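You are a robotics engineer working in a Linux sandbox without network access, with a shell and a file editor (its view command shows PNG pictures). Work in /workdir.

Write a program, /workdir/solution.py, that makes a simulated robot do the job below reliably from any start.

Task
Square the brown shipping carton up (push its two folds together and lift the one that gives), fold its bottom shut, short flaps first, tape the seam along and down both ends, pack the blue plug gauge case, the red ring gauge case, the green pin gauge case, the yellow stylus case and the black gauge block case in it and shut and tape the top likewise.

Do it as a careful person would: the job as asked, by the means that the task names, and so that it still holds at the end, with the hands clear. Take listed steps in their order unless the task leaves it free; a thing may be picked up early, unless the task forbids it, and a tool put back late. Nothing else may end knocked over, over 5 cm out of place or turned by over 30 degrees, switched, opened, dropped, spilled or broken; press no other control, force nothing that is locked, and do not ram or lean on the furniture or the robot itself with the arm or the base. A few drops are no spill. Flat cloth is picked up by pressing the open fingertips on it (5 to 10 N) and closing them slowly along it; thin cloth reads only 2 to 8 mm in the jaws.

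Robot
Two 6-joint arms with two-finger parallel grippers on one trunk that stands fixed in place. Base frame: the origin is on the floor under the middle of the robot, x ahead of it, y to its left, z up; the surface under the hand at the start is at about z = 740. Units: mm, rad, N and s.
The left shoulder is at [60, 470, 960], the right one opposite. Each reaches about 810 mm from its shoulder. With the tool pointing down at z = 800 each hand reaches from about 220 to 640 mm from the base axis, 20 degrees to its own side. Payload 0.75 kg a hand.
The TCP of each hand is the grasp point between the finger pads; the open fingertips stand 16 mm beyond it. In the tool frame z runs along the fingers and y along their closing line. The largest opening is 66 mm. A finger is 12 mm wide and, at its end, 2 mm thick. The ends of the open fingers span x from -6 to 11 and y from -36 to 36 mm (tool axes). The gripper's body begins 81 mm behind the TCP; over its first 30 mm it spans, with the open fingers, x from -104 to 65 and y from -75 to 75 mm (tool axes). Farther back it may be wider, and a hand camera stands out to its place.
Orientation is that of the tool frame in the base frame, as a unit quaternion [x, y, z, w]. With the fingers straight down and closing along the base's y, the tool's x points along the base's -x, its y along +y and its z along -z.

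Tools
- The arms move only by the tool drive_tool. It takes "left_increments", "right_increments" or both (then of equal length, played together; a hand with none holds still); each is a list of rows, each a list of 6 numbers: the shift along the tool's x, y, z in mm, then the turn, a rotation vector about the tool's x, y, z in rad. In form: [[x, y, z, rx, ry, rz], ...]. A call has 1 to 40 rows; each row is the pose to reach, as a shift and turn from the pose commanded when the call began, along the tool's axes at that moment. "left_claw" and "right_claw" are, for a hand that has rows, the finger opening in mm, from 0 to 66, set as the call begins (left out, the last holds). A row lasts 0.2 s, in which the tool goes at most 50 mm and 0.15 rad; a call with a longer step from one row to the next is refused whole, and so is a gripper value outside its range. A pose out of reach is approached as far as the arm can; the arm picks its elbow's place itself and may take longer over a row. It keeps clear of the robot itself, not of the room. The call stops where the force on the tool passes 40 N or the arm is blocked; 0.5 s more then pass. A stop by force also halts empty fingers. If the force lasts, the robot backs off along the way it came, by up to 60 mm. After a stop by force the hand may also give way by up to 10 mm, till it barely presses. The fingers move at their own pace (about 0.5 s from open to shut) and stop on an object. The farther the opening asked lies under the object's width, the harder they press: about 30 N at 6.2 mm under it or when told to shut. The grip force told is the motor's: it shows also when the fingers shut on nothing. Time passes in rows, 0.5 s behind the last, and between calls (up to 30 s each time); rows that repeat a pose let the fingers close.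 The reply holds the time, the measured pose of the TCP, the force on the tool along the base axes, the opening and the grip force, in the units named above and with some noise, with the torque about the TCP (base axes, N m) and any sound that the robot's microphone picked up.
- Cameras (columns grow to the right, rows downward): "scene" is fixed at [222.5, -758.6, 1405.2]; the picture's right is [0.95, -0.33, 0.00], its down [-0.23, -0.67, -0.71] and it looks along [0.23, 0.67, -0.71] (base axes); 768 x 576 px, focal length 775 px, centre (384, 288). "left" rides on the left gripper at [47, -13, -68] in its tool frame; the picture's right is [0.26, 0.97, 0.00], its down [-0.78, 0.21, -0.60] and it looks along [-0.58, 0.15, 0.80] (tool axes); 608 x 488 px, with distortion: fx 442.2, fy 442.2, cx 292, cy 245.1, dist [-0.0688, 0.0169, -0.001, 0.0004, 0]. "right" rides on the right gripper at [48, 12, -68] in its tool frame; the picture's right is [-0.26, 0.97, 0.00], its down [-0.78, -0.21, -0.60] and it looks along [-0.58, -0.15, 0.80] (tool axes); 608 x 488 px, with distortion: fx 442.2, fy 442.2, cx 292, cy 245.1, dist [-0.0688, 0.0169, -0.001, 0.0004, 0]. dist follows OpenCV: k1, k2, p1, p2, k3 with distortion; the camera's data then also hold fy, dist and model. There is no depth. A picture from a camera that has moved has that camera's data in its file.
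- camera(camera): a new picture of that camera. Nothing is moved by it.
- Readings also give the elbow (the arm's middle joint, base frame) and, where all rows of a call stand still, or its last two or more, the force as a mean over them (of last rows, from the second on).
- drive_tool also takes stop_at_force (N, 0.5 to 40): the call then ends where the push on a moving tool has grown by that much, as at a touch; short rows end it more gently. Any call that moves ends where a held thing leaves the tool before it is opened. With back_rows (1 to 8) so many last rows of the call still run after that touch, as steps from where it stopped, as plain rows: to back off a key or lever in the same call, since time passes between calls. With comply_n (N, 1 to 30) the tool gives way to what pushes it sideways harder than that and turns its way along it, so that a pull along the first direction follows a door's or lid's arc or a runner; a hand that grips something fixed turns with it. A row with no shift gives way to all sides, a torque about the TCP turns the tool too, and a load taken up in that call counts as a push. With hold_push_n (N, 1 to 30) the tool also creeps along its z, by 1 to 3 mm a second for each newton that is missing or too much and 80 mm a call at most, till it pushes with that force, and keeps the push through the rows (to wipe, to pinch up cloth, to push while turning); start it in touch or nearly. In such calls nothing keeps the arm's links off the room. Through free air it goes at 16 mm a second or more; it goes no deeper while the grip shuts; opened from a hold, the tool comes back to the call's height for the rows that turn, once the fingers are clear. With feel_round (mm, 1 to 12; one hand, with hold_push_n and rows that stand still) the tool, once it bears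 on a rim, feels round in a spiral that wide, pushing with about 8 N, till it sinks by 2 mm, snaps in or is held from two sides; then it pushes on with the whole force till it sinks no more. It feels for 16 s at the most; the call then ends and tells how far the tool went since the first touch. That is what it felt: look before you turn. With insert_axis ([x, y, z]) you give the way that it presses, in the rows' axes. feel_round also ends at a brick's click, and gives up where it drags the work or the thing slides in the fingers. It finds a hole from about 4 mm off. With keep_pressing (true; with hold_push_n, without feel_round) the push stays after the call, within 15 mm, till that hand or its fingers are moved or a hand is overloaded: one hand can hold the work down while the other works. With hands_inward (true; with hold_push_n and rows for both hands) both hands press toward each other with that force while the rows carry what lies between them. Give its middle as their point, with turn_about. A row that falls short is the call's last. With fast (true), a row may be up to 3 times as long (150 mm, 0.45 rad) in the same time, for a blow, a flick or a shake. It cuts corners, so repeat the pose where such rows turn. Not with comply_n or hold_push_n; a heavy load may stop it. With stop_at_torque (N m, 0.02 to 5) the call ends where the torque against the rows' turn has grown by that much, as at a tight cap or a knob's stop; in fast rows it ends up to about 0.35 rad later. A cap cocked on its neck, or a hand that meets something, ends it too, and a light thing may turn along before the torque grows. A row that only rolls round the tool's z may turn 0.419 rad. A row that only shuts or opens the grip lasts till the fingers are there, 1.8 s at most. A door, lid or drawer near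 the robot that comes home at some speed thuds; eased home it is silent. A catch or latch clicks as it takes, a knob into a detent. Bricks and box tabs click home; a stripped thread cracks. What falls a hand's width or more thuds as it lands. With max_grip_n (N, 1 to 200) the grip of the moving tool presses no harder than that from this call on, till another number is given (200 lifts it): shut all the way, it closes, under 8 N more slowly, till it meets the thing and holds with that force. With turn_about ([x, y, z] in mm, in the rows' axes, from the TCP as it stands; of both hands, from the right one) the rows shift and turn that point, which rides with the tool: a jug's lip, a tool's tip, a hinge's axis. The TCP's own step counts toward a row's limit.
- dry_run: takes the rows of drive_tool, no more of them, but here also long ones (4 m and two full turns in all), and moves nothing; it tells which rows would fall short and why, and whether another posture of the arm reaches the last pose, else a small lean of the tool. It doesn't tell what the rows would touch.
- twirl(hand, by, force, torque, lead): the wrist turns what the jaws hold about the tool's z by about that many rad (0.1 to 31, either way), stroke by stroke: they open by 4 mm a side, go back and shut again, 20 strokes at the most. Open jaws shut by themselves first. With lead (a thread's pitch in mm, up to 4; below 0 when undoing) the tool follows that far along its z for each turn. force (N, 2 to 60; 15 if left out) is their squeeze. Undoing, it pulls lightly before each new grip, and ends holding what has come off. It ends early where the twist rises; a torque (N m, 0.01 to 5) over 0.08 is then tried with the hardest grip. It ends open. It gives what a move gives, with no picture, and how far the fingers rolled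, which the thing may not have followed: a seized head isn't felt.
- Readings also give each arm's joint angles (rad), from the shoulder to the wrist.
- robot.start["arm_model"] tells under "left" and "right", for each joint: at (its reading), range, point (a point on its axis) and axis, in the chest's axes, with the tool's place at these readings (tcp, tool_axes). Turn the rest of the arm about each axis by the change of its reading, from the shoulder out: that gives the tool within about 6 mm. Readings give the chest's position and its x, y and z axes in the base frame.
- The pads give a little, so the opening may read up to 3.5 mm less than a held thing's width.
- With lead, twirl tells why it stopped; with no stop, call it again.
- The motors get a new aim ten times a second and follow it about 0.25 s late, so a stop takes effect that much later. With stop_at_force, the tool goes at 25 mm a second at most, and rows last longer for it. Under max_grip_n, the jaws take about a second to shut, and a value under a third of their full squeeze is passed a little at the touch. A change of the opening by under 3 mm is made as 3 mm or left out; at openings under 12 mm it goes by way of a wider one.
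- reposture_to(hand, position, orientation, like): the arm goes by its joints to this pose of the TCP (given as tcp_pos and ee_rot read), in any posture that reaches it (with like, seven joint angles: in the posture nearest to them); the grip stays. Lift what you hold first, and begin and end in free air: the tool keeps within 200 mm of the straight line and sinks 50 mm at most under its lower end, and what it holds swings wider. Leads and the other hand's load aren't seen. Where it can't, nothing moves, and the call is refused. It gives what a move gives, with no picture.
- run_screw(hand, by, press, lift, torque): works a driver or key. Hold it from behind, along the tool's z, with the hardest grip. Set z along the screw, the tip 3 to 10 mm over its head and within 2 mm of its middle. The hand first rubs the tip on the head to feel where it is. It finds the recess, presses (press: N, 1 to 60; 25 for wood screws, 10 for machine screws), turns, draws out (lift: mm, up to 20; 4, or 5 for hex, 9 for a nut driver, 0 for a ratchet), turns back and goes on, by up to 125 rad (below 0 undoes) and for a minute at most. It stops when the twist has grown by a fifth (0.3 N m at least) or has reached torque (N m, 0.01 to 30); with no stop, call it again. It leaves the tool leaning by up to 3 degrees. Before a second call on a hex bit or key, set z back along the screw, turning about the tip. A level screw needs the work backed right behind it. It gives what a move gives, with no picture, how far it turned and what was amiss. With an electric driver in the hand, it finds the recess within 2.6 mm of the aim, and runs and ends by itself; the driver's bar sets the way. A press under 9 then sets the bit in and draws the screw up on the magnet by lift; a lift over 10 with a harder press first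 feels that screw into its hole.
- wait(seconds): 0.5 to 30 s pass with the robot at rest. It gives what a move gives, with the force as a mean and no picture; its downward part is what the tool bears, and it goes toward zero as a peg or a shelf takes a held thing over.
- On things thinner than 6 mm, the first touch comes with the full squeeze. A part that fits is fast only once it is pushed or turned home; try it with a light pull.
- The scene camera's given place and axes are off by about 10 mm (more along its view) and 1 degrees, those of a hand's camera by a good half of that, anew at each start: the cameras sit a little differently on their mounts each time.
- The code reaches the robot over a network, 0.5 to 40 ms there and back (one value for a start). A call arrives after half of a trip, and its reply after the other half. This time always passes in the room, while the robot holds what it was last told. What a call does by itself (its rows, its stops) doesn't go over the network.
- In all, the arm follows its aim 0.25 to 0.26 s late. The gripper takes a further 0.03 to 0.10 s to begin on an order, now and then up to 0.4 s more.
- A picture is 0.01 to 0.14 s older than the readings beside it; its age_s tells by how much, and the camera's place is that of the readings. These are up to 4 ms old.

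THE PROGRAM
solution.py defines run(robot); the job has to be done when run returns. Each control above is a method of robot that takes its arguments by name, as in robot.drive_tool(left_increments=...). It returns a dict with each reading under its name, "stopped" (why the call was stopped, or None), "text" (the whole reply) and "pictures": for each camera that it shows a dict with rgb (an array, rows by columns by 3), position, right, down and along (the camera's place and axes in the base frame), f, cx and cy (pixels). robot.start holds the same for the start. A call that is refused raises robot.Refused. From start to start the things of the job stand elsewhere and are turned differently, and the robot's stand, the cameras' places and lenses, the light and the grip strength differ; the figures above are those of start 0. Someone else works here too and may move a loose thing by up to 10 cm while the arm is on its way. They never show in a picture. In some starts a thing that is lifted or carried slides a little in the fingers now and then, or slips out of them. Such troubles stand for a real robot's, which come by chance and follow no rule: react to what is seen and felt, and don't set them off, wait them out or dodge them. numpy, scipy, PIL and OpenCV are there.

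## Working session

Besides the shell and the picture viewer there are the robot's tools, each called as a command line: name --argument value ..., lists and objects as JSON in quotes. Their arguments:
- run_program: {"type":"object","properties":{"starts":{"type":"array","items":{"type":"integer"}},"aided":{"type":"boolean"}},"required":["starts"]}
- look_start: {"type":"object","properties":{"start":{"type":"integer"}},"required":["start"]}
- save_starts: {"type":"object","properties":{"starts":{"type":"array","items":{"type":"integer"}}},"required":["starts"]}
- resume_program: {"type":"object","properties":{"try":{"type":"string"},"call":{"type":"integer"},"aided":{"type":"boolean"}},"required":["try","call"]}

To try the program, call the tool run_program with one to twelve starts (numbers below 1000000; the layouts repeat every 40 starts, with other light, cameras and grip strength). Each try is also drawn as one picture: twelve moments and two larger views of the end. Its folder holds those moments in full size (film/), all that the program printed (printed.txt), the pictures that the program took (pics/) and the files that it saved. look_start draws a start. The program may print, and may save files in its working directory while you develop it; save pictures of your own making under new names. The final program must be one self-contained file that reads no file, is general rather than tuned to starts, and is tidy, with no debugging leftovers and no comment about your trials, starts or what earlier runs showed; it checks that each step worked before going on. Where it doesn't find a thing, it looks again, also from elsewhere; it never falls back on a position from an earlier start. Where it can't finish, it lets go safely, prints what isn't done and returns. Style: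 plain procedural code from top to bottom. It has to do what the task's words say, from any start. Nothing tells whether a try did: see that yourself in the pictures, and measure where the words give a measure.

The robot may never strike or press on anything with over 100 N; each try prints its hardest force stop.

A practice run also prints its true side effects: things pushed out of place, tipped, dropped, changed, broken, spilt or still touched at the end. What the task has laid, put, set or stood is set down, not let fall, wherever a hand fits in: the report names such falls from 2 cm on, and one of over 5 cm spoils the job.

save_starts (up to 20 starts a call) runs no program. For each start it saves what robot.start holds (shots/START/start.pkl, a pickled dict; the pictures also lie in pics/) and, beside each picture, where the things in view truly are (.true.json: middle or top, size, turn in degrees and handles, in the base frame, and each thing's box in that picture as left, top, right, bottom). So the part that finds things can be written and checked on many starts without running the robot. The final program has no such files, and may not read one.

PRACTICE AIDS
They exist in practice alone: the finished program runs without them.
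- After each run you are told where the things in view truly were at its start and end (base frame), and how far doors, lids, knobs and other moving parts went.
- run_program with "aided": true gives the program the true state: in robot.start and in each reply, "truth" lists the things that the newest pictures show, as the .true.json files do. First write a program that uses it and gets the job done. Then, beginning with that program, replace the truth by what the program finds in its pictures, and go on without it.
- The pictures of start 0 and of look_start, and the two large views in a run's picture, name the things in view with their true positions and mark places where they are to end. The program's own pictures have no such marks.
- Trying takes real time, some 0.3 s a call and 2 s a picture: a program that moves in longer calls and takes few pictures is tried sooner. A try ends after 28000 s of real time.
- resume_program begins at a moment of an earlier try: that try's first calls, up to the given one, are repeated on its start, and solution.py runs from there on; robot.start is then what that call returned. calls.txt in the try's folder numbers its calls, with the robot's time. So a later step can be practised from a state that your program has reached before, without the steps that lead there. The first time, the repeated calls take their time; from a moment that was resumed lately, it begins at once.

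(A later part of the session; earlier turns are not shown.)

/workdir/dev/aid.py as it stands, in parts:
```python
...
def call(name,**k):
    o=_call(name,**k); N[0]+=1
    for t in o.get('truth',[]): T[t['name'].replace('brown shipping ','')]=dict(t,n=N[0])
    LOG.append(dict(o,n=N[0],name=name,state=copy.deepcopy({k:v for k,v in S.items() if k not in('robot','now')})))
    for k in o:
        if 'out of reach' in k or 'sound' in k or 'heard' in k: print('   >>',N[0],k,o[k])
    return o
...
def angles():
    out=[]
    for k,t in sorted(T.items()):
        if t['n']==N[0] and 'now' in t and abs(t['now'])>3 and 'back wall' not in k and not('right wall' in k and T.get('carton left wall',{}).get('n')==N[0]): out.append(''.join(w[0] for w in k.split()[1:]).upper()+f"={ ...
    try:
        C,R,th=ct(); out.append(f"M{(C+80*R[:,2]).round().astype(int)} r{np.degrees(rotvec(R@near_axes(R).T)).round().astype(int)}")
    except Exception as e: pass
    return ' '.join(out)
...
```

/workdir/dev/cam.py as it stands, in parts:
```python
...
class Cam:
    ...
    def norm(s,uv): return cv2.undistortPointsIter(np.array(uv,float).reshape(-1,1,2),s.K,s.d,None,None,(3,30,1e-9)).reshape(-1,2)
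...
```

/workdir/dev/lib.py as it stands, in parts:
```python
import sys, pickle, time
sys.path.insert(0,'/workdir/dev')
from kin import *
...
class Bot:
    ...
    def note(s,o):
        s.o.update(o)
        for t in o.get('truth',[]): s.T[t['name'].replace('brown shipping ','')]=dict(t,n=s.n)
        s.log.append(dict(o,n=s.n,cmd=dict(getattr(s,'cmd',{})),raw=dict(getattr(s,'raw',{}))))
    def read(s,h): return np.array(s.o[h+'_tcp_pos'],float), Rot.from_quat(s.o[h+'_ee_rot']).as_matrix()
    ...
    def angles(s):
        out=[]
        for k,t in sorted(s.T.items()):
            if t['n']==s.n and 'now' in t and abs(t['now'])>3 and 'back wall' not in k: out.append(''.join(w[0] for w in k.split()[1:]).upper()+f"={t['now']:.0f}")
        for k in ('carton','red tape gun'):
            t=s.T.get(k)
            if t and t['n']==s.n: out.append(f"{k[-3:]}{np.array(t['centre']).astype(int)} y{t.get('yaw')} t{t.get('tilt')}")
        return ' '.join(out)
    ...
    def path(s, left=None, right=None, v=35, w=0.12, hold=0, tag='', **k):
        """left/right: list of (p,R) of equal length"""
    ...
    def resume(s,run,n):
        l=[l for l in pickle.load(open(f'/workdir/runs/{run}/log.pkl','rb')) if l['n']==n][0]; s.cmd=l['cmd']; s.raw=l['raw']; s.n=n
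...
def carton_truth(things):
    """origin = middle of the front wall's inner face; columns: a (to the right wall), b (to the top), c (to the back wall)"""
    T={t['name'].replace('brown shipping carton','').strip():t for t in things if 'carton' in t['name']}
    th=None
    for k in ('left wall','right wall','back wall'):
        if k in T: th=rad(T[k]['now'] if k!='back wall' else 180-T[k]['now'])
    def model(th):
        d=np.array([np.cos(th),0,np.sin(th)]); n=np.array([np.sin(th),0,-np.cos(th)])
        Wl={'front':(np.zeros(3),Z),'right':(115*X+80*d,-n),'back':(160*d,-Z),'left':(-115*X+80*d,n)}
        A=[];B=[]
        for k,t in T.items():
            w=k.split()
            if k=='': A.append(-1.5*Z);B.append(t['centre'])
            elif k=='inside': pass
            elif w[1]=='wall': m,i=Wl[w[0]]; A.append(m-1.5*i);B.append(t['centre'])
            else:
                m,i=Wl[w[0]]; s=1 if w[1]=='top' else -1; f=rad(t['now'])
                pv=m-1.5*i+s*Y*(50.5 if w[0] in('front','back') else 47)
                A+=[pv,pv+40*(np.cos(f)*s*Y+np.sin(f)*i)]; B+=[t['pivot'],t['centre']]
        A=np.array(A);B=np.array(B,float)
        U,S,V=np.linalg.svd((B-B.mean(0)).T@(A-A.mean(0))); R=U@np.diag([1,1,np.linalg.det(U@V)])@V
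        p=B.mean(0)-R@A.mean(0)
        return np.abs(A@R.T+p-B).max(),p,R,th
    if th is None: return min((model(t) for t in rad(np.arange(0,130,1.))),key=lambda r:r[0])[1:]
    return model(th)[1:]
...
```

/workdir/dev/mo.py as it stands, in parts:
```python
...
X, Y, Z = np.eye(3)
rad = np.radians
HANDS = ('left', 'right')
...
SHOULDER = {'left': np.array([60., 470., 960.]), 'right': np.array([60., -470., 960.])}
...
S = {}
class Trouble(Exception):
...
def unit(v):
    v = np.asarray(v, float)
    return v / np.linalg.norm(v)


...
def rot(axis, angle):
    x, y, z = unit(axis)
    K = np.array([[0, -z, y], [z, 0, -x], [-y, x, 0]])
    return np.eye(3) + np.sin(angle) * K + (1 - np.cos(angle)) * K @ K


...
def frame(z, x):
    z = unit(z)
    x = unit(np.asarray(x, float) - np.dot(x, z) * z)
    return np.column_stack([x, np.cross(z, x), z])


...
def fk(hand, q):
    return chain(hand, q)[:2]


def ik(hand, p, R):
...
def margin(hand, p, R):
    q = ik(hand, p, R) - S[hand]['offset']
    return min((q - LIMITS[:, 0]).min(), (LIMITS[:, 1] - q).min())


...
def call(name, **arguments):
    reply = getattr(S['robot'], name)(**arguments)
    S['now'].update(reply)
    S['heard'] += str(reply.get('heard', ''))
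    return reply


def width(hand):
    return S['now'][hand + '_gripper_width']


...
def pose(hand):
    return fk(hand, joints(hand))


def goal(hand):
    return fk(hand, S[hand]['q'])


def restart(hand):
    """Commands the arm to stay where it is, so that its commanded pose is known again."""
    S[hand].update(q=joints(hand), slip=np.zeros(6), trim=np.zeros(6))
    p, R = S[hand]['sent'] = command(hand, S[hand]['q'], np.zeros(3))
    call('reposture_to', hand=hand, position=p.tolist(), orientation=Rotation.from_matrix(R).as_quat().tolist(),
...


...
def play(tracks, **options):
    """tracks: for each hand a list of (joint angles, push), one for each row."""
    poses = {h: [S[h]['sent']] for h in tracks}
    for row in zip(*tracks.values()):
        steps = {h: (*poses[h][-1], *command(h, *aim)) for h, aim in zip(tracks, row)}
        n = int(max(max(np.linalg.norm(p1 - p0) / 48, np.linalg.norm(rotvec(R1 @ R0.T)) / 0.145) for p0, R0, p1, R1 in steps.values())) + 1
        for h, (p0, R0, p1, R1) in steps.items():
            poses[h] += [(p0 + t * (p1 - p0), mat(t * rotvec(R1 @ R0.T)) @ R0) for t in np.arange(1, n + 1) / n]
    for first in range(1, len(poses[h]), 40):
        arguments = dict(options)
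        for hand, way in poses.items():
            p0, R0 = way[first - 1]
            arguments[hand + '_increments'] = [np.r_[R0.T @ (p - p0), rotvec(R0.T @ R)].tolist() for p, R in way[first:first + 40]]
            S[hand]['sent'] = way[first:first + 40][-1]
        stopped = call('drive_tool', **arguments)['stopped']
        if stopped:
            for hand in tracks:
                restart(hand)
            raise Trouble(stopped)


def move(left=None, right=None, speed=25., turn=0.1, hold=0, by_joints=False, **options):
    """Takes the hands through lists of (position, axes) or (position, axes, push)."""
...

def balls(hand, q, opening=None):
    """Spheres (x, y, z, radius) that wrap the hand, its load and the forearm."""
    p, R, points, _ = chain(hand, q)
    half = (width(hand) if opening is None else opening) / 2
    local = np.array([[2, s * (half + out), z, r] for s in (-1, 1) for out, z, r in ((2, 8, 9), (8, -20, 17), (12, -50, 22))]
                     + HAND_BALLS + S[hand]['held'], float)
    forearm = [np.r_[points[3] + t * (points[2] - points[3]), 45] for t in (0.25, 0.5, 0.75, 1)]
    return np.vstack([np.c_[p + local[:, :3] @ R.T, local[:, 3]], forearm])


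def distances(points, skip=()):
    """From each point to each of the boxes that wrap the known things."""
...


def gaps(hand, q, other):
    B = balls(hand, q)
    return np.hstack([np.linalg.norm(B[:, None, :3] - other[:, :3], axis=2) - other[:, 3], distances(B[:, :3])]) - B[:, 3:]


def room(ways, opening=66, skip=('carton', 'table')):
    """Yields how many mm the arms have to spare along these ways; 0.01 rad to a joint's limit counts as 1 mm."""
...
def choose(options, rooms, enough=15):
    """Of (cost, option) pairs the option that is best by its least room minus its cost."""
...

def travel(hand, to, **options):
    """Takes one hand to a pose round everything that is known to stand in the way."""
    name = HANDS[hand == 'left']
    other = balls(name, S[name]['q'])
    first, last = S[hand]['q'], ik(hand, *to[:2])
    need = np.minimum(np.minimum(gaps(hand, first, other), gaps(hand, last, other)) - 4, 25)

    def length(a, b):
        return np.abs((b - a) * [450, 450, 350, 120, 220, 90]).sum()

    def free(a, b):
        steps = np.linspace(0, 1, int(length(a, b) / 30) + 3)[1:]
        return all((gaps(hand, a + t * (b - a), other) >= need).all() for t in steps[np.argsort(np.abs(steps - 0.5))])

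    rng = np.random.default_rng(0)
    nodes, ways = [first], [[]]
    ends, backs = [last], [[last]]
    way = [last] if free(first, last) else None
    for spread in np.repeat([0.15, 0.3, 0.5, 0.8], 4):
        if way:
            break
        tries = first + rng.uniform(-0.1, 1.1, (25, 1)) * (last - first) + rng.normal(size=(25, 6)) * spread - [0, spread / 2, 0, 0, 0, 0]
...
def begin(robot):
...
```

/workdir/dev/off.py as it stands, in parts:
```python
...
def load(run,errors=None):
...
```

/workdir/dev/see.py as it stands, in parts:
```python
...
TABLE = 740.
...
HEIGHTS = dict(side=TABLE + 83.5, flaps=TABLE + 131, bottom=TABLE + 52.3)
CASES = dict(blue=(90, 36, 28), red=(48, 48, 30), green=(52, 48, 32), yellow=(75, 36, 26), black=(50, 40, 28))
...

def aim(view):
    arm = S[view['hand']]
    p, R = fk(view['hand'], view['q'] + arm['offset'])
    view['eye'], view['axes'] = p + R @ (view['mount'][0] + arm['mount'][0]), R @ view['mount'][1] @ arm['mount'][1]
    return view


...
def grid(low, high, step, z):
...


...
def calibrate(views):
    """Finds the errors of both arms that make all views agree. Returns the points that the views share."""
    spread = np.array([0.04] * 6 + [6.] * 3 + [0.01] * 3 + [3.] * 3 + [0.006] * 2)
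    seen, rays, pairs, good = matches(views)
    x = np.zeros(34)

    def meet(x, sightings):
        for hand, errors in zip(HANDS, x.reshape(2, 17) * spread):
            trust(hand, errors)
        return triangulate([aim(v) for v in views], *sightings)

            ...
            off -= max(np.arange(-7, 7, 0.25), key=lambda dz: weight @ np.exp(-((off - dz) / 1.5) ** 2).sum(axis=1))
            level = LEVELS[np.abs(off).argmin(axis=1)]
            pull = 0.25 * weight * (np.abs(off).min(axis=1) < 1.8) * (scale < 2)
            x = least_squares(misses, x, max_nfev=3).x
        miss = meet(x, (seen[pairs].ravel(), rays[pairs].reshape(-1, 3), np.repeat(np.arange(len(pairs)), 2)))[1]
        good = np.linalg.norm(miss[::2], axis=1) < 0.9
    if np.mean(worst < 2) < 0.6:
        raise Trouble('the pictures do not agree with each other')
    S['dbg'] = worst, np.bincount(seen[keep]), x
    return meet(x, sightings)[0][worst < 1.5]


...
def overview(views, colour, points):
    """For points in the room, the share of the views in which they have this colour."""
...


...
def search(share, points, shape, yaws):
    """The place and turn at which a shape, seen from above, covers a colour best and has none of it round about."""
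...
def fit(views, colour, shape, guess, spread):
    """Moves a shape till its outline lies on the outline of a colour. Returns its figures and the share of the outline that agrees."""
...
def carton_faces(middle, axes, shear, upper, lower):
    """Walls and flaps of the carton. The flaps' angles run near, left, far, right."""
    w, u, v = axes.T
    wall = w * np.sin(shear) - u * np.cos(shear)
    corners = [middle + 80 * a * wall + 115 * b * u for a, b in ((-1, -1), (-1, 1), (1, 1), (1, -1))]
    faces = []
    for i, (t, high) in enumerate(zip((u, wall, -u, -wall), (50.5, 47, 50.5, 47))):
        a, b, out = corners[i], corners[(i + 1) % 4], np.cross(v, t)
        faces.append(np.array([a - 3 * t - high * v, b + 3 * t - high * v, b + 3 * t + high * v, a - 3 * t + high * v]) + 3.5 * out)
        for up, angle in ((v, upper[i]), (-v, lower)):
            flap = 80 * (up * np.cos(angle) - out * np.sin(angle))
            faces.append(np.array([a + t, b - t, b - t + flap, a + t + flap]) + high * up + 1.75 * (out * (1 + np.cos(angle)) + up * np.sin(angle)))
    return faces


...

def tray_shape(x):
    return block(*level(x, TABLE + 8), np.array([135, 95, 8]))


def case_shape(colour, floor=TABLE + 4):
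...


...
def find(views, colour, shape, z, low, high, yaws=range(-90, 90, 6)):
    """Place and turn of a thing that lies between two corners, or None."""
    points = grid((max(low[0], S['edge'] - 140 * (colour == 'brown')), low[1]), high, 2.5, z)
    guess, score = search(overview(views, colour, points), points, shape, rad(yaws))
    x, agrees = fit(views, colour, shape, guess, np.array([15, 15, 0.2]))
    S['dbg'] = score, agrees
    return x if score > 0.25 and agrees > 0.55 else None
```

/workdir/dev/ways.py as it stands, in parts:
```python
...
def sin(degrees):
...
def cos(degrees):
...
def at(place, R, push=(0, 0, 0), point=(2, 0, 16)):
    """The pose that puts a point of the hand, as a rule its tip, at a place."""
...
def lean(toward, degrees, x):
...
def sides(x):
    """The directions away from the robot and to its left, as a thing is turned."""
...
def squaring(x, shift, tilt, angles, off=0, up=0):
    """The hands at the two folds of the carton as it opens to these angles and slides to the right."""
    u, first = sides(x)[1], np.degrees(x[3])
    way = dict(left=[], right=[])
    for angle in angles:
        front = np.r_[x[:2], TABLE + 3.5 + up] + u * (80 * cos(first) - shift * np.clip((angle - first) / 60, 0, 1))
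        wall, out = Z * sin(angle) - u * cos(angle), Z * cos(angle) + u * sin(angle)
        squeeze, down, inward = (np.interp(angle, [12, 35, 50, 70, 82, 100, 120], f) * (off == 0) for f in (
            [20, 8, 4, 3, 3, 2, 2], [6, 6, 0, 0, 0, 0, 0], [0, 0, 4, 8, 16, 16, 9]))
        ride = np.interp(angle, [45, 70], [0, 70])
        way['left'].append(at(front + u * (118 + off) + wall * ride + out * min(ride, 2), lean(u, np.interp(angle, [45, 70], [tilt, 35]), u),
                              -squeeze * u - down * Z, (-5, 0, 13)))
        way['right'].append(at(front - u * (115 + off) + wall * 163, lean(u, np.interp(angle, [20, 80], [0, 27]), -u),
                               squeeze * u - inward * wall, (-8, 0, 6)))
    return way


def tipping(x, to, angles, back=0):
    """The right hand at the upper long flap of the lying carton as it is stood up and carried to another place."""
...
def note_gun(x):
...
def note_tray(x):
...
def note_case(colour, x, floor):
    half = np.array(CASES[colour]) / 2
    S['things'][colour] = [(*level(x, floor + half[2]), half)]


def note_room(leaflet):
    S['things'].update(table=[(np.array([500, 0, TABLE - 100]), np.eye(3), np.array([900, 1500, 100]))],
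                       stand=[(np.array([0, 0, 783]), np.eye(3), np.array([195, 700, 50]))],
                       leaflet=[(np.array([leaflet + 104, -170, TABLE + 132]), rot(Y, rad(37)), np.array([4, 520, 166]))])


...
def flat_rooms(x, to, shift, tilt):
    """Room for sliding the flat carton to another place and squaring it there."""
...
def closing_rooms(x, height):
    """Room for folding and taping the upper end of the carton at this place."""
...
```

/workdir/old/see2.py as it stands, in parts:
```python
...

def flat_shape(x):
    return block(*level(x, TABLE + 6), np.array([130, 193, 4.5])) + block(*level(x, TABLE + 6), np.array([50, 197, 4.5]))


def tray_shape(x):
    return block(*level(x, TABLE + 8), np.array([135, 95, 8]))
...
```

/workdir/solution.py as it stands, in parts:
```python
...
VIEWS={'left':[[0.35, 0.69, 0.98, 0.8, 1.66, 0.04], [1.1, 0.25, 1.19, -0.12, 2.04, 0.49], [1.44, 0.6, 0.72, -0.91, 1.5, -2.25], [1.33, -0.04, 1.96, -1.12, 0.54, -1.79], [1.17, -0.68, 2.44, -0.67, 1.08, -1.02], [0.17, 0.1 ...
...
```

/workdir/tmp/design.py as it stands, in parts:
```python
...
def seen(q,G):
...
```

```bash
cd /workdir; cp dev/ways.py old/ways1.py; python3 - <<'E'
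import re
s=open('dev/mo.py').read()
s=s.replace('''def gaps(hand, q, other):
    B = balls(hand, q)
    return np.hstack([np.linalg.norm(B[:, None, :3] - other[:, :3], axis=2) - other[:, 3], distances(B[:, :3])]) - B[:, 3:]
''','''def gaps(hand, q, opening):
    """From each sphere of an arm to each sphere of the other arm and to each known thing."""
    B, other = balls(hand, q, opening), S['other arm']
    return np.hstack([np.linalg.norm(B[:, None, :3] - other[:, :3], axis=2) - other[:, 3], distances(B[:, :3])]) - B[:, 3:]


def mind_other(hand):
    other = HANDS[hand == 'left']
    S['other arm'] = balls(other, S[other]['q'], width(other))
''')
s=s.replace("def balls(hand, q, opening=None):","def balls(hand, q, opening):")
s=s.replace("    half = (width(hand) if opening is None else opening) / 2\n","")
s=s.replace("s * (half + out)","s * (opening / 2 + out)")
s=s.replace('''def travel(hand, to, **options):
    """Takes one hand to a pose round everything that is known to stand in the way."""
    name = HANDS[hand == 'left']
    other = balls(name, S[name]['q'])
    first, last = S[hand]['q'], ik(hand, *to[:2])
    need = np.minimum(np.minimum(gaps(hand, first, other), gaps(hand, last, other)) - 4, 25)

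    def length(a, b):
        return np.abs((b - a) * [450, 450, 350, 120, 220, 90]).sum()

''','''def length(a, b):
    """About how many mm an arm sweeps between two postures."""
    return np.abs((b - a) * [450, 450, 350, 120, 220, 90]).sum()


def travel(hand, to, opening=None, **options):
    """Takes one hand to a pose round everything that is known to stand in the way."""
    mind_other(hand)
    if opening is not None:
        options[hand + '_claw'] = opening
    first, last, opening = S[hand]['q'], ik(hand, *to[:2]), max(width(hand), opening or 0)
    need = np.minimum(np.minimum(gaps(hand, first, opening), gaps(hand, last, opening)) - 4, 25)

''')
s=s.replace("gaps(hand, a + t * (b - a), other)","gaps(hand, a + t * (b - a), opening)").replace("gaps(hand, q, other)","gaps(hand, q, opening)")
open('dev/mo.py','w').write(s)
s=open('dev/ways.py').read()
s=s.replace('''        squeeze, down, inward = (np.interp(angle, [12, 35, 50, 70, 82, 100, 120], f) * (off == 0) for f in (
            [20, 8, 4, 3, 3, 2, 2], [6, 6, 0, 0, 0, 0, 0], [0, 0, 4, 8, 16, 16, 9]))
''','''        squeeze, inward = (np.interp(angle, [12, 35, 50, 70, 82, 100, 120], f) * (off == 0) for f in (
            [20, 8, 4, 3, 3, 2, 2], [0, 0, 4, 8, 16, 16, 9]))
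        down = np.interp(angle, [35, 50], [6, 0]) * (up == 0)
''').replace("squeeze * u - inward * wall, (-8, 0, 6)))","squeeze * u - inward * wall - down * Z * (angle < 5) / 2, (-8, 0, 6)))")
open('dev/ways.py','w').write(s)
E
cat > dev/hx.py <<'E'
"""development harness: logs, truth comparison, checkpoints"""
import sys,pickle,time,traceback,inspect
sys.path.insert(0,'/workdir/dev')
import mo,see,ways,job
from job import *
from lib import carton_truth
np.set_printoptions(precision=1,suppress=True,linewidth=250)
T={}; N=[0]; OUT=[None]; VIEWS=[]
def log(*a): print(*a,file=OUT[0],flush=True)
def ints(v): return '['+' '.join('%d'%round(float(a)) for a in v)+']'
def take(o):
    for t in o.get('truth',[]): T[t['name'].replace('brown shipping ','')]=dict(t,n=N[0])
def true_carton():
    C,R,th=carton_truth(S['now']['truth']); return C+80*(R[:,0]*np.cos(th)+R[:,2]*np.sin(th)),R,th
def angles():
    out=[]
    for k,t in sorted(T.items()):
        if t['n']==N[0] and 'now' in t and abs(t['now'])>3 and 'back wall' not in k and not('right wall' in k and T.get('carton left wall',{}).get('n')==N[0]): out.append(''.join(w[0] for w in k.split()[1:]).upper()+f"={t['now']:.0f}")
    try:
        M,R,th=true_carton(); u=-R[:,0]; out.append(f"M{ints(M)} y{np.degrees(np.arctan2(-u[0],u[1])):.0f} t{np.degrees(np.arcsin(u[2])):.0f},{np.degrees(np.arctan2(-R[2,1],R[2,2])):.0f}")
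    except Exception: pass
    return ' '.join(out)
def truly(name):
    t=[t for k,t in T.items() if k.startswith(name) and ('case' in k or 'gun' in k)]
    return f"{ints(t[0]['centre'])} y{t[0].get('yaw',0):.0f}"+('' if t[0]['n']==N[0] else ' old') if t else '?'
def where():
    return '<'.join([f.function for f in inspect.stack(0) if f.filename.endswith('job.py') and f.function not in('attempt','run','<lambda>','<listcomp>')][:2])
def state(hs):
    s=''
    for h in hs:
        (p,R),(g,G)=pose(h),goal(h); t=S[h]['tip']
        s+=f" {h[0]}{ints(p+R@t)} e{ints(p+R@t-g-G@t)} F{ints(S['now'][h+'_ft_force'])} w{width(h):.0f}"
    return s
class Proxy:
    def __init__(s,r): s.r=r; s.start=r.start; s.Refused=r.Refused
    def __getattr__(s,name):
        def f(**k):
            o=getattr(s.r,name)(**k); N[0]+=1; take(o); S['now'].update(o)
            fs=[f.function for f in inspect.stack(0)]
            if name=='drive_tool' and ('travel' not in fs or o['stopped']) or name=='wait':
                log(f"#{N[0]} {where()}"+state([h for h in HANDS if h+'_increments' in k or name=='wait']),str(o['stopped'] or '')[:70],str(o.get('heard','')),'|',angles(),EXTRA[0]())
            for key in o:
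                if 'out of reach' in key: log('  >>',N[0],key,o[key])
            return o
        return f
EXTRA=[lambda:'']
def plain(): return {k:v for k,v in S.items() if k not in('robot','now')}
_snap=see.snap
def snap(hand):
    v=_snap(hand); VIEWS.append(dict(v,n=N[0],where=where(),truth=S['now'].get('truth'),width=width(hand))); return v
job.snap=snap
_attempt=job.attempt
def attempt(step,*a):
    pickle.dump(plain(),open(f'at_{N[0]}_{INDEX[0]}.pkl','wb')); log(f'=== step {INDEX[0]} {step.__name__} call {N[0]} t={S["now"]["time_s"]:.0f} real {time.time()-T0:.0f}')
    def inner(*a):
        try: return step(*a)
        except Exception as e:
            log('  !!',where(),repr(e)[:200],[f'{f.name}:{f.lineno}' for f in traceback.extract_tb(e.__traceback__)[1:]]); raise
    inner.__name__=step.__name__; inner.__doc__=step.__doc__
    try: return _attempt(inner,*a)
    finally: INDEX[0]+=1
job.attempt=attempt; INDEX=[0]; T0=time.time()
def dbg(*a): log('   .',N[0],*[ints(v) if isinstance(v,np.ndarray) else round(v,2) if isinstance(v,float) else v for v in a])
def dbg_carton(x,q): log(f"   . {N[0]} locate {S['rests on']} {ints(x[:2])} {ints(np.degrees(x[2:]))} q{q:.2f} | {angles()}")
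job.dbg=dbg; job.dbg_carton=dbg_carton; job.truly=truly
def go(robot,last=99,resume=None,then=None):
    import glob
    OUT[0]=open('trace.txt','w'); robot=Proxy(robot); begin(robot); take(robot.start)
    try:
        if resume:
            f=glob.glob(f'/workdir/runs/{resume[0]}/at_{resume[1]}_*.pkl')[0]; S.update(pickle.load(open(f,'rb')))
            N[0]=resume[1]; INDEX[0]=int(f[:-4].split('_')[-1]); take(robot.start)
        else:
            for h in HANDS: restart(h)
        for step in job.STEPS[INDEX[0]:last+1]: attempt(*step)
        pickle.dump(plain(),open(f'at_{N[0]}_{INDEX[0]}.pkl','wb')); log(f'=== end call {N[0]} t={S["now"]["time_s"]:.0f} real {time.time()-T0:.0f}')
        if then: then()
    except Exception as e:
        log(traceback.format_exc()[-600:])
    finally:
        pickle.dump((plain(),[{k:v for k,v in v.items() if k!='tints'} for v in VIEWS]),open('views.pkl','wb'))
E
cat > z.sh <<'E'
#!/bin/bash
# z.sh last [run call]  : writes the development solution.py
echo "import sys; sys.path.insert(0,'/workdir/dev')
from hx import *
def run(robot): go(robot,$1${2:+,('$2',$3)})" > /workdir/solution.py
E
cat > t.sh <<'E'
#!/bin/bash
# t.sh run-prefix [grep pattern] [width]
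for d in /workdir/runs/$1*; do echo "--- $(basename $d)"; grep -E "${2:-.}" $d/trace.txt | cut -c1-${3:-210}; done
E
chmod +x z.sh t.sh; du -sh runs; df -h /workdir | tail -1; ls runs/058_start47 runs/058_start47/pics | head -40
```

```text
1.3G	runs
/dev/vda        252G  3.2G   78G   4% /
runs/058_start47:
calls.txt
film
film.png
log.pkl
pics
printed.txt
solution.py

runs/058_start47/pics:
000_left.json
000_left.png
000_right.json
000_right.png
000_scene.json
000_scene.png
008_left.json
008_left.png
010_left.json
010_left.png
013_left.json
013_left.png
015_left.json
015_left.png
018_left.json
018_left.png
021_left.json
021_left.png
023_left.json
023_left.png
025_left.json
025_left.png
028_left.json
028_left.png
031_right.json
031_right.png
033_right.json
033_right.png
036_right.json
036_right.png
```

View /workdir/start0/pics/000_right.png

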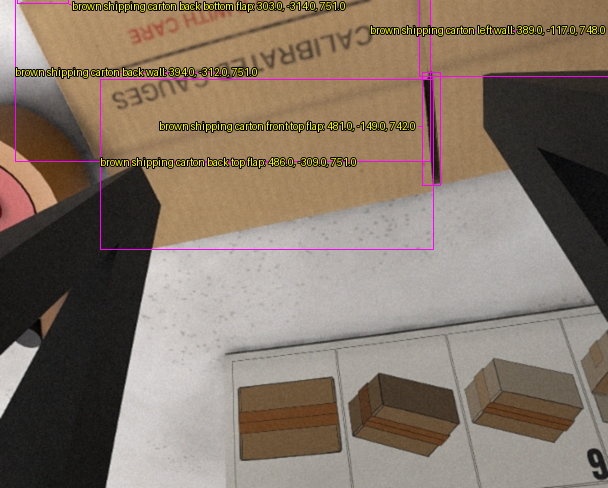

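```bash
cd /workdir; python3 - <<'E'
s=open('dev/see.py').read()
s=s.replace('''def aim(view):''','''def learn_camera(hand, views):
    """Which pixels the fingers leave clear, and which colour the bare table has in this camera."""
    pictures = np.array([v['rgb'] for v in views if v['hand'] == hand])
    pixels = pictures[:, ::8, ::8].reshape(-1, 3).astype(np.float32)
    pixels = pixels[pixels.max(axis=1) < 250]
    pixels = pixels[pixels[:, 2] > np.percentile(pixels[:, 2], 75)]
    S[hand].update(clear=cv2.erode(np.uint8(np.sort(pictures.max(axis=3), axis=0)[-2] > 90) * 255, np.ones((7, 7))),
                   white=np.median(pixels / pixels[:, 1:2], axis=0), lens=next(v['mount'] for v in views if v['hand'] == hand))


def aim(view):''')
s=s.replace('''def tray_shape(x):''','''def flat_shape(x):
    return carton_shape(np.r_[x, rad(2), np.zeros(4)])


def tray_shape(x):''')
s=s.replace("    S['dbg'] = worst, np.bincount(seen[keep]), x\n    return meet(x, sightings)[0][worst < 1.5]\n","    meet(x, sightings)\n").replace(" Returns the points that the views share.","")
s=s.replace("    S['dbg'] = score, agrees\n","    S['dbg'] = score, agrees\n")
s=s.replace("for a, b in ((-1, -1), (-1, 1), (1, 1), (1, -1))]\n    faces","for a, b in ((-1, -1), (-1, 1), (1, 1), (1, -1))]\n    faces")
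open('dev/see.py','w').write(s)
s=open('dev/ways.py').read()
s=s.replace('''def note_room(leaflet):''','''def note_carton(x):
    S['carton'] = np.array(x)
    S['things']['carton'] = [(face.mean(axis=0), frame(np.cross(a, b), a), np.array([np.linalg.norm(a), np.linalg.norm(b), 5]) / 2)
                             for face in carton_shape(x) for a, b in [face[[1, 3]] - face[0]]]


def note_room(leaflet):''')
open('dev/ways.py','w').write(s)
E
cat > dev/job.py <<'E'
from ways import *

SURVEY = dict(
    left=[[0.35, 0.69, 0.98, 0.8, 1.66, 0.04], [1.1, 0.25, 1.19, -0.12, 2.04, 0.49], [1.44, 0.6, 0.72, -0.91, 1.5, -2.25],
          [1.33, -0.04, 1.96, -1.12, 0.54, -1.79], [1.17, -0.68, 2.44, -0.67, 1.08, -1.02], [0.17, 0.15, 1.26, 0.65, 2.0, 0.51],
          [0.15, 0.2, 1.23, 0.78, 1.63, 1.15], [0.31, 0.08, 1.61, 0.51, 1.16, 2.48], [-0.45, -0.98, 2.71, 1.25, 1.34, 1.1]],
    right=[[0.4, 0.09, 1.61, 0.08, 1.06, -2.13], [0.79, -0.21, 1.59, -0.27, 1.96, -0.93], [1.53, 0.69, 1.09, -1.16, 1.61, -1.51],
           [1.3, -0.43, 2.8, -2.13, 0.66, -0.73], [0.94, -0.94, 2.33, -0.4, 1.19, 2.71], [0.35, -0.01, 1.38, 0.59, 1.97, 0.4],
           [0.71, 0.58, 0.98, 0.09, 1.72, 2.26], [-0.3, -0.32, 1.77, 0.38, 1.8, 0.53], [-0.79, -0.08, 1.55, 0.67, 1.77, 1.46],
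           [-0.82, 0.1, 1.58, 0.51, 1.96, -0.17], [-1.23, -0.39, 2.79, 0.98, 1.58, 0.4]])


def check(fine, complaint):
    if not fine:
        raise Trouble(complaint)


def park(*hands):
    for hand in hands:
        travel(hand, fk(hand, SURVEY[hand][-1]))


def approach(ways, opening, **options):
    """Takes each hand to the first pose of its way, then all of them together along the rest."""
    for hand, way in ways.items():
        travel(hand, way[0], opening)
    move(**{hand: way[1:] for hand, way in ways.items()}, **options)


def viewpoint(hand, target, distance, height, others):
    """A free pose nearby from which a hand's camera sees a place from about this height (degrees), and not from the side of the others."""
    mind_other(hand)
    place, axes = S[hand]['lens']
    options = []
    for around in range(0, 360, 24):
        for up in (height - 12, height, height + 12):
            back = rot(Z, rad(around)) @ [cos(up), 0, sin(up)]
            alike = sum(max(back @ unit(eye - target) - 0.6, 0) for eye in others)
            for roll in range(0, 360, 40):
                R = frame(-back, np.cross(back, Z)) @ rot(Z, rad(roll)) @ rot([-1, -0.5, 0], 0.11) @ axes.T
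                pose = target + distance * back - R @ place, R
                options.append((length(S[hand]['q'], ik(hand, *pose)) / 60 + abs(up - height) / 4 + 60 * alike, pose))
    pose = choose(options, lambda pose: (100 * margin(hand, *pose), gaps(hand, ik(hand, *pose), 66).min() - 20), 20)
    check(pose, f'the {hand} hand finds no place to look from')
    return pose


def look(hands, target, distance, height, views=()):
    """Adds to these views a new one by each of these hands."""
    eyes = [v['eye'] for v in views]
    for hand in hands:
        p, R = viewpoint(hand, target, distance, height, eyes)
        travel(hand, (p, R), 66, hold=1)
        eyes.append(p + R @ S[hand]['lens'][0])
    return list(views) + [snap(hand) for hand in hands]


def locate(*rests, hands=HANDS):
    """Looks where the carton is and how its walls and flaps stand; rests are the ways it may be resting, the likeliest first."""
    known, views, rests = S['carton'], [], rests or [S['rests on']]
    middle = np.r_[known[:2], TABLE + 20 + 60 * np.sin(known[3]) + 50 * (rests[0] == 'flaps')]
    spread = np.r_[30, 30, 0.3, 0.3 * (rests[0] == 'side') + 0.03, [0.3] * 4]
    for _ in range(3):
        views = look(hands, middle, 400, 50, views)
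        fits = []
        for shift in [0 * X] + [rot(Z, a) @ X * 75 for a in range(6)]:
            for S['rests on'] in rests:
                fits.append((*fit(views, 'brown', carton_shape, np.r_[known[:2] + shift[:2], known[2:]], spread)[::-1], S['rests on']))
            agrees, x, S['rests on'] = max(fits, key=lambda f: f[0])
            dbg_carton(x, agrees)
            if agrees > 0.75:
                note_carton(x)
                return x
    raise Trouble('the carton is not to be seen')


def locate_gun():
    views, centre = [], S['gun place'][:2] - 50 * sides(S['gun place'])[0][:2]
    for distance in (330, 420, 420):
        views = look(['right'], np.r_[centre, TABLE + 40], distance, 70, views)
        x = find(views, 'red', gun_shape, TABLE + 50, centre - 300, centre + 300, range(-180, 180, 6))
        dbg('gun', x if x is None else np.r_[x[:2] - (rot(Z, x[2]) @ [35, 9, 0])[:2], np.degrees(x[2])], np.array(S['dbg']) * 100, truly('red tape'))
        if x is not None:
            S['gun place'] = x
            note_gun(x)
            return x
    raise Trouble('the tape gun is not to be seen')


def survey():
    """look over the table"""
    S['things'] = dict(table=[(np.array([500, 0, TABLE]), np.eye(3), np.array([900, 1500, 100]))],
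                       leaflet=[(np.array([608, -170, 884]), rot(Y, rad(37)), np.array([5, 600, 180]))])
    park(*HANDS)
    views = []
    for hand in HANDS:
        for q in SURVEY[hand]:
            travel(hand, fk(hand, q), 66, hold=1)
            views.append(snap(hand))
        learn_camera(hand, views)
    calibrate(views)
    for hand in HANDS:
        restart(hand)
    points = grid((60, -600), (600, 300), 3, TABLE)
    S['edge'] = points[overview(views, 'white', points).mean(axis=1) < 0.15, 0, 0].max(initial=100) + 2
    S['rests on'] = 'side'
    flat = find(views, 'brown', flat_shape, TABLE + 8, (0, -700), (800, 300), range(-60, 61, 5))
    dbg('edge', S['edge'], 'flat', flat, np.array(S['dbg']) * 100)
    check(flat is not None, 'the flat carton is not to be seen')
    gun = find(views, 'red', gun_shape, TABLE + 50, (0, -900), (800, flat[1]), range(-180, 180, 6))
    dbg('gun', gun, np.array(S['dbg']) * 100)
    check(gun is not None, 'the tape gun is not to be seen')
    points = grid((S['edge'], flat[1]), (800, 500), 3, TABLE + 12)
    S['tray'] = search(overview(views, 'grey', points), points, tray_shape, rad(range(-90, 90, 3)))[0]
    S.update({'gun home': gun, 'gun place': gun, 'cases': {}})
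    for colour in CASES:
        x = find(views, colour, case_shape(colour), TABLE + 4 + CASES[colour][2], S['tray'] - 260, S['tray'] + 260)
        dbg(colour, x, np.array(S['dbg']) * 100, truly(colour))
        check(x is not None, f'the {colour} case is not to be seen')
        note_case(colour, x, TABLE + 4)
    note_room(min(S['edge'] + 360, flat[0] - 80 * np.sin(flat[2]) + 165))
    note_carton(np.r_[flat, rad(2), np.zeros(4)])
    note_gun(gun)
    note_tray(S['tray'])


def slide(place, shift, press, thing):
    """Presses the shut right fingertips down on a place and draws them sideways."""
    def way(R):
        return [at(place + 60 * Z, R), at(place + 8 * Z, R), at(place, R, -press * Z), at(place + shift, R, press * (0.6 * unit(shift) - Z)),
                at(place + shift + 3 * Z, R), at(place + shift + 60 * Z, R)]

    inward = (SHOULDER['right'] - place) * [1, 1, 0]
    options = [(tilt / 3 + abs(turn) / 45, lean(inward, tilt, rot(Z, rad(turn)) @ inward)) for tilt in (0, 7, 14) for turn in range(-135, 136, 45)]
    R = choose(options, lambda R: room(dict(right=way(R)), 0, ('table', 'carton', thing)))
    check(R is not None, f'the right hand has no room to slide the {thing}')
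    approach(dict(right=way(R)[:2]), 0, speed=15)
    move(right=way(R)[2:3], speed=5, hold=1)
    move(right=way(R)[3:4], speed=8, hold=1)
    move(right=way(R)[4:], speed=15)


def slide_gun(aside):
    """slide the tape gun"""
    for _ in range(4):
        x = locate_gun()
        now, wanted = (np.r_[g[:2], TABLE + 56] - 25 * sides(g)[0] for g in (x, S['gun home']))
        if np.linalg.norm(wanted - aside * Y - now) < 14:
            return
        slide(now, wanted - aside * Y - now, 8, 'gun')
        S['gun place'] = np.r_[S['gun home'][:2] - aside * Y[:2], x[2]]
        note_gun(S['gun place'])
    raise Trouble('the tape gun does not slide')


def lay_out():
    """Slides the flat carton to where both hands have room at its folds. Returns its figures and how to square it there."""
    for _ in range(6):
        x = locate('side')
        options = [(np.hypot(dx, dy) / 40 + 6 * bool(dx or dy) + shift / 60 + (26 - tilt) / 4, (np.r_[x[:2] + [dx, dy], x[2:]], shift, tilt))
                   for dx in range(-150, 61, 15) for dy in range(-80, 61, 10) for shift in (0, 60, 120) for tilt in (18, 26)]
        plan = choose(options, lambda option: flat_rooms(x, *option), 10)
        dbg('plan', plan and (ints(plan[0][:2] - x[:2]), plan[1:], round(min(flat_rooms(x, *plan)))))
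        w, u = sides(x)
        if plan is None:
            slide(np.r_[x[:2], TABLE] + 143 * w + 130 * u, -90 * w, 2, 'carton')
            note_carton(x + np.r_[-40 * w[:2], 0.25, np.zeros(5)])
        elif np.any(plan[0] != x):
            slide(np.r_[x[:2], TABLE + 8], np.r_[plan[0][:2] - x[:2], 0], 8, 'carton')
            note_carton(plan[0])
        else:
            return plan
    raise Trouble('there is no room to square the carton')


def square():
    """square the carton up"""
    x, shift, tilt = lay_out()
    first = max(np.degrees(x[3]), 2)
    above, down = (squaring(x, shift, tilt, [first], 10, up) for up in (45, 0))
    approach({hand: above[hand] + down[hand] for hand in HANDS}, 66, speed=10, hold=1)
    move(**squaring(x, shift, tilt, [first]), speed=4, hold=2)
    for a, b in ((first, 15), (15, 45), (45, 70), (70, 88)):
        move(**squaring(x, shift, tilt, np.linspace(a, b, 6)), speed=7)
    p, R = goal('left')
    move(left=[(p + 25 * sides(x)[1] + 10 * Z, R), (p + 70 * sides(x)[1] + 70 * Z, R)], speed=12)
    move(right=squaring(x, shift, tilt, range(90, 139, 6))['right'], speed=10)
    call('wait', seconds=25)
    move(right=squaring(x, shift, tilt, range(135, 74, -10), off=0.1)['right'], speed=12)
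    p, R = goal('right')
    move(right=[(p - 20 * sides(x)[1] + 60 * Z, R)])
    note_carton(np.r_[x[:2] + (80 * cos(first) - shift) * sides(x)[1][:2], x[2], np.pi / 2, x[4:]])
    check(abs(np.degrees(locate()[3]) - 90) < 9, 'the carton is not square')


def station(height):
    """The place at which there is most room to close the carton."""
    options = [(np.hypot(dx, dy) / 30 + abs(turn) / 4, np.array([385 + dx, dy - 165, rad(turn)]))
               for dx in range(-45, 61, 15) for dy in range(-60, 61, 15) for turn in (-8, 0, 8)]
    place = choose(options, lambda x: closing_rooms(x, height), 12)
    check(place is not None, 'there is no room to close the carton')
    return place


def stand_up():
    """stand the carton up"""
    x, to = S['carton'], station(HEIGHTS['flaps'])
    dbg('station', np.r_[to[:2], np.degrees(to[2])])
    approach(dict(right=tipping(x, to, [0], 80)['right'] + tipping(x, to, [0])['right']), 60, speed=15)
    move(right=[goal('right')], right_claw=0, hold=4)
    move(**tipping(x, to, range(5, 91, 5)), speed=10, turn=0.07)
    move(right=[goal('right')], right_claw=30, hold=3)
    move(**tipping(x, to, [90], 80))
    S['rests on'] = 'flaps'
    note_carton(np.r_[to, np.pi / 2, np.zeros(4)])
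    locate('flaps', 'side')
    check(S['rests on'] == 'flaps', 'the carton does not stand')


def attempt(step, *arguments):
    return step(*arguments)


STEPS = [(survey,), (slide_gun, 45), (square,), (stand_up,)]
E
sed -i 's/job.truly=truly/job.truly=truly; job.ints=ints/' dev/hx.py
sed -i "s/    S\['things'\]\[colour\] = \[(\*level(x, floor + half\[2\]), half)\]/    S['cases'][colour] = x, floor\n&/" dev/ways.py
./z.sh 3; python3 -c "
import sys; sys.path.insert(0,'dev'); import hx"
```

```text
(no output)
```

run_program --starts '[38,7,13]' --aided true

```text
start 38: the program ran to its end; ended at 101 s after 47 calls; force stops 0; side effects: none; picture: runs/059_start38/film.png
truly, at the start (base frame, mm): brown shipping carton middle [410.0, -100.0, 742.0], turned -90.0 degrees; blue plug gauge case middle [492.0, 206.0, 758.0], turned -90.0 degrees; brown shipping carton inside top [365.0, -100.0, 823.0], turned -90.0 degrees; red ring gauge case middle [512.0, 120.0, 759.0], turned -90.0 degrees; green pin gauge case middle [350.0, 120.0, 760.0], turned -90.0 degrees; yellow stylus case middle [365.0, 206.0, 757.0], turned -90.0 degrees; black gauge block case middle [430.0, 120.0, 758.0], turned -90.0 degrees; grey outgoing tray middle [430.0, 160.0, 748.0], turned -90.0 degrees; brown shipping carton left bottom flap middle [323.0, -65.0, 748.0], turned to 0.0 degrees (shut 90.0, open 0.0); brown shipping carton front bottom flap middle [319.0, -100.0, 742.0], turned to 0.0 degrees (shut 90.0, open 0.0); brown shipping carton left wall middle [410.0, -65.0, 748.0], turned to 2.0 degrees (shut 90.0, open 0.0); brown shipping carton back bottom flap middle [319.0, -260.0, 751.0], turned to 0.0 degrees (shut 90.0, open 0.0); brown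 shipping carton back wall middle [410.0, -260.0, 751.0], turned to 178.0 degrees (shut 90.0, open 0.0); brown shipping carton right bottom flap middle [323.0, -295.0, 745.0], turned to -0.0 degrees (shut 90.0, open 0.0); brown shipping carton left top flap middle [497.0, -65.0, 748.0], turned to 0.0 degrees (shut 90.0, open 0.0); brown shipping carton front top flap middle [501.0, -100.0, 742.0], turned to 0.0 degrees (shut 90.0, open 0.0)
truly, at the end (base frame, mm): brown shipping carton middle [410.0, -100.0, 742.0], turned -90.0 degrees; blue plug gauge case middle [492.0, 206.0, 758.0], turned -90.0 degrees; brown shipping carton inside top [365.0, -100.0, 823.0], turned -90.0 degrees; red ring gauge case middle [512.0, 120.0, 759.0], turned -90.0 degrees; green pin gauge case middle [350.0, 120.0, 760.0], turned -90.0 degrees; yellow stylus case middle [365.0, 206.0, 757.0], turned -90.0 degrees; black gauge block case middle [430.0, 120.0, 758.0], turned -90.0 degrees; brown shipping carton right bottom flap middle [323.0, -295.0, 745.0], turned to -0.0 degrees (shut 90.0, open 0.0); red tape gun middle [435.0, -470.0, 769.0], turned 0.0 degrees; brown shipping carton back bottom flap middle [319.0, -260.0, 751.0], turned to 0.0 degrees (shut 90.0, open 0.0); brown shipping carton right wall middle [410.0, -295.0, 745.0], turned to 2.0 degrees (shut 90.0, open 0.0); brown shipping carton back wall middle [410.0, -260.0, 751.0], turned to 178.0 degrees (shut 90.0, open 0.0); brown shipping carton right top flap middle [497.0, -295.0, 745.0], turned to -0.0 degrees (shut 90.0, open 0.0); brown shipping carton back top flap middle [501.0, -260.0, 751.0], turned to 0.0 degrees (shut 90.0, open 0.0); grey outgoing tray middle [430.0, 160.0, 748.0], turned -90.0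 degrees; brown shipping carton front bottom flap middle [319.0, -100.0, 742.0], turned to 0.0 degrees (shut 90.0, open 0.0)
truly, parts that move: brown shipping carton left bottom flap turns from 90 (shut) to 0 (open) degrees: 0 at the start, 0 to 0 on the way, 0 at the end; brown shipping carton front bottom flap turns from 90 (shut) to 0 (open) degrees: 0 at the start, 0 to 0 on the way, 0 at the end; brown shipping carton left wall turns from 90 (shut) to 0 (open) degrees: 2 at the start, 2 to 2 on the way, 2 at the end; brown shipping carton back bottom flap turns from 90 (shut) to 0 (open) degrees: 0 at the start, 0 to 0 on the way, 0 at the end; brown shipping carton back wall turns from 90 (shut) to 0 (open) degrees: 178 at the start, 178 to 178 on the way, 178 at the end; brown shipping carton right bottom flap turns from 90 (shut) to 0 (open) degrees: -0 at the start, -0 to -0 on the way, -0 at the end; brown shipping carton left top flap turns from 90 (shut) to 0 (open) degrees: 0 at the start, 0 to 0 on the way, 0 at the end; brown shipping carton front top flap turns from 90 (shut) to 0 (open) degrees: 0 at the start, 0 to 0 on the way, 0 at the end

start 7: the program ran to its end; ended at 163 s after 78 calls; force stops 0; side effects: rp carton back is still touched; rp carton left is still touched; picture: runs/059_start7/film.png
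truly, at the start (base frame, mm): brown shipping carton middle [500.0, -200.0, 742.0], turned -80.0 degrees; blue plug gauge case middle [583.0, 113.0, 758.0], turned -85.0 degrees; brown shipping carton inside top [456.0, -208.0, 823.0], turned -80.0 degrees; red ring gauge case middle [610.0, 29.0, 759.0], turned -85.0 degrees; green pin gauge case middle [449.0, 16.0, 760.0], turned -85.0 degrees; yellow stylus case middle [457.0, 102.0, 757.0], turned -85.0 degrees; black gauge block case middle [529.0, 22.0, 758.0], turned -85.0 degrees; brown shipping carton left bottom flap middle [407.0, -181.0, 748.0], turned to 0.0 degrees (shut 90.0, open 0.0); grey outgoing tray middle [525.0, 62.0, 748.0], turned -85.0 degrees; brown shipping carton front bottom flap middle [410.0, -216.0, 742.0], turned to 0.0 degrees (shut 90.0, open 0.0); brown shipping carton left wall middle [493.0, -165.0, 748.0], turned to 2.0 degrees (shut 90.0, open 0.0); brown shipping carton back bottom flap middle [439.0, -374.0, 751.0], turned to 0.0 degrees (shut 90.0, open 0.0); brown shipping carton left top flap middle [579.0, -150.0, 748.0], turned to 0.0 degrees (shut 90.0, open 0.0); brown shipping carton right bottom flap middle [449.0, -408.0, 745.0], turned to -0.0 degrees (shut 90.0, open 0.0); brown shipping carton front top flap middle [590.0, -183.0, 742.0], turned to 0.0 degrees (shut 90.0, open 0.0); brown shipping carton back wall middle [529.0, -357.0, 751.0], turned to 178.0 degrees (shut 90.0, open 0.0)
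truly, at the end (base frame, mm): brown shipping carton middle [434.0, -224.0, 744.0], turned -80.0 degrees; blue plug gauge case middle [583.0, 113.0, 758.0], turned -85.0 degrees; brown shipping carton inside top [390.0, -232.0, 826.0], turned -80.0 degrees; red ring gauge case middle [610.0, 29.0, 759.0], turned -85.0 degrees; yellow stylus case middle [457.0, 102.0, 757.0], turned -85.0 degrees; black gauge block case middle [529.0, 22.0, 758.0], turned -85.0 degrees; brown shipping carton left wall middle [419.0, -136.0, 823.0], turned to 70.7 degrees (shut 90.0, open 0.0); brown shipping carton right wall middle [458.0, -366.0, 818.0], turned to 70.7 degrees (shut 90.0, open 0.0); brown shipping carton left bottom flap middle [333.0, -150.0, 824.0], turned to 0.0 degrees (shut 90.0, open 0.0); brown shipping carton back wall middle [443.0, -278.0, 898.0], turned to 109.3 degrees (shut 90.0, open 0.0); brown shipping carton left top flap middle [505.0, -121.0, 823.0], turned to 0.0 degrees (shut 90.0, open 0.0); brown shipping carton right bottom flap middle [372.0, -380.0, 818.0], turned to 0.0 degrees (shut 90.0, open 0.0); brown shipping carton right top flap middle [544.0, -351.0, 818.0], turned to 0.0 degrees (shut 90.0, open 0.0); brown shipping carton back bottom flap middle [353.0, -293.0, 898.0], turned to 0.0 degrees (shut 90.0, open 0.0); brown shipping carton front bottom flap middle [344.0, -239.0, 744.0], turned to 0.3 degrees (shut 90.0, open 0.0); brown shipping carton back top flap middle [533.0, -263.0, 897.0], turned to 0.0 degrees (shut 90.0, open 0.0)
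truly, parts that move: brown shipping carton left bottom flap turns from 90 (shut) to 0 (open) degrees: 0 at the start, 0 to 0 on the way, 0 at the end; brown shipping carton front bottom flap turns from 90 (shut) to 0 (open) degrees: 0 at the start, 0 to 0.3 on the way, 0.3 at the end; brown shipping carton left wall turns from 90 (shut) to 0 (open) degrees: 2 at the start, 2 to 71.2 on the way, 70.7 at the end; brown shipping carton back bottom flap turns from 90 (shut) to 0 (open) degrees: 0 at the start, 0 to 0 on the way, 0 at the end; brown shipping carton left top flap turns from 90 (shut) to 0 (open) degrees: 0 at the start, 0 to 0 on the way, 0 at the end; brown shipping carton right bottom flap turns from 90 (shut) to 0 (open) degrees: -0 at the start, -0 to -0 on the way, 0 at the end; brown shipping carton front top flap turns from 90 (shut) to 0 (open) degrees: 0 at the start, 0 to 0.1 on the way, 0.1 at the end; brown shipping carton back wall turns from 90 (shut) to 0 (open) degrees: 178 at the start, 108.8 to 178 on the way, 109.3 at the end

start 13: the program ran to its end; ended at 128 s after 60 calls; force stops 0; side effects: none; picture: runs/059_start13/film.png
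truly, at the start (base frame, mm): blue plug gauge case middle [549.0, 111.0, 758.0], turned -92.0 degrees; brown shipping carton inside top [450.0, -184.0, 823.0], turned -120.0 degrees; red ring gauge case middle [566.0, 24.0, 759.0], turned -92.0 degrees; green pin gauge case middle [404.0, 30.0, 760.0], turned -92.0 degrees; yellow stylus case middle [422.0, 115.0, 757.0], turned -92.0 degrees; black gauge block case middle [484.0, 27.0, 758.0], turned -92.0 degrees; grey outgoing tray middle [485.0, 67.0, 748.0], turned -92.0 degrees; brown shipping carton back bottom flap middle [329.0, -299.0, 751.0], turned to 0.0 degrees (shut 90.0, open 0.0); brown shipping carton left bottom flap middle [430.0, -132.0, 748.0], turned to 0.0 degrees (shut 90.0, open 0.0); brown shipping carton front bottom flap middle [409.0, -160.0, 742.0], turned to 0.0 degrees (shut 90.0, open 0.0); brown shipping carton right bottom flap middle [315.0, -331.0, 745.0], turned to -0.0 degrees (shut 90.0, open 0.0); brown shipping carton back wall middle [409.0, -345.0, 751.0], turned to 178.0 degrees (shut 90.0, open 0.0); brown shipping carton left wall middle [506.0, -176.0, 748.0], turned to 2.0 degrees (shut 90.0, open 0.0); brown shipping carton right wall middle [391.0, -375.0, 745.0], turned to 2.0 degrees (shut 90.0, open 0.0); brown shipping carton back top flap middle [488.0, -390.0, 751.0], turned to 0.0 degrees (shut 90.0, open 0.0); brown shipping carton front top flap middle [568.0, -252.0, 742.0], turned to 0.0 degrees (shut 90.0, open 0.0)
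truly, at the end (base frame, mm): brown shipping carton middle [488.0, -206.0, 742.0], turned -120.0 degrees; blue plug gauge case middle [549.0, 111.0, 758.0], turned -92.0 degrees; brown shipping carton inside top [450.0, -184.0, 823.0], turned -120.0 degrees; red ring gauge case middle [566.0, 24.0, 759.0], turned -92.0 degrees; green pin gauge case middle [404.0, 30.0, 760.0], turned -92.0 degrees; yellow stylus case middle [422.0, 115.0, 757.0], turned -92.0 degrees; black gauge block case middle [484.0, 27.0, 758.0], turned -92.0 degrees; brown shipping carton left bottom flap middle [430.0, -132.0, 748.0], turned to 0.0 degrees (shut 90.0, open 0.0); brown shipping carton right top flap middle [467.0, -419.0, 745.0], turned to -0.0 degrees (shut 90.0, open 0.0); brown shipping carton back top flap middle [488.0, -390.0, 751.0], turned to 0.0 degrees (shut 90.0, open 0.0); brown shipping carton front bottom flap middle [409.0, -160.0, 742.0], turned to 0.0 degrees (shut 90.0, open 0.0); brown shipping carton left wall middle [506.0, -176.0, 748.0], turned to 2.0 degrees (shut 90.0, open 0.0); brown shipping carton right wall middle [391.0, -375.0, 745.0], turned to 2.0 degrees (shut 90.0, open 0.0); brown shipping carton back wall middle [409.0, -345.0, 751.0], turned to 178.0 degrees (shut 90.0, open 0.0); grey outgoing tray middle [485.0, 67.0, 748.0], turned -92.0 degrees; red tape gun middle [544.0, -627.0, 769.0], turned 7.0 degrees
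truly, parts that move: brown shipping carton back bottom flap turns from 90 (shut) to 0 (open) degrees: 0 at the start, 0 to 0 on the way, 0 at the end; brown shipping carton left bottom flap turns from 90 (shut) to 0 (open) degrees: 0 at the start, 0 to 0 on the way, 0 at the end; brown shipping carton front bottom flap turns from 90 (shut) to 0 (open) degrees: 0 at the start, 0 to 0 on the way, 0 at the end; brown shipping carton right bottom flap turns from 90 (shut) to 0 (open) degrees: -0 at the start, -0 to -0 on the way, -0 at the end; brown shipping carton back wall turns from 90 (shut) to 0 (open) degrees: 178 at the start, 178 to 178 on the way, 178 at the end; brown shipping carton left wall turns from 90 (shut) to 0 (open) degrees: 2 at the start, 2 to 2 on the way, 2 at the end; brown shipping carton right wall turns from 90 (shut) to 0 (open) degrees: 2 at the start, 2 to 2 on the way, 2 at the end; brown shipping carton back top flap turns from 90 (shut) to 0 (open) degrees: 0 at the start, 0 to 0 on the way, 0 at the end
```

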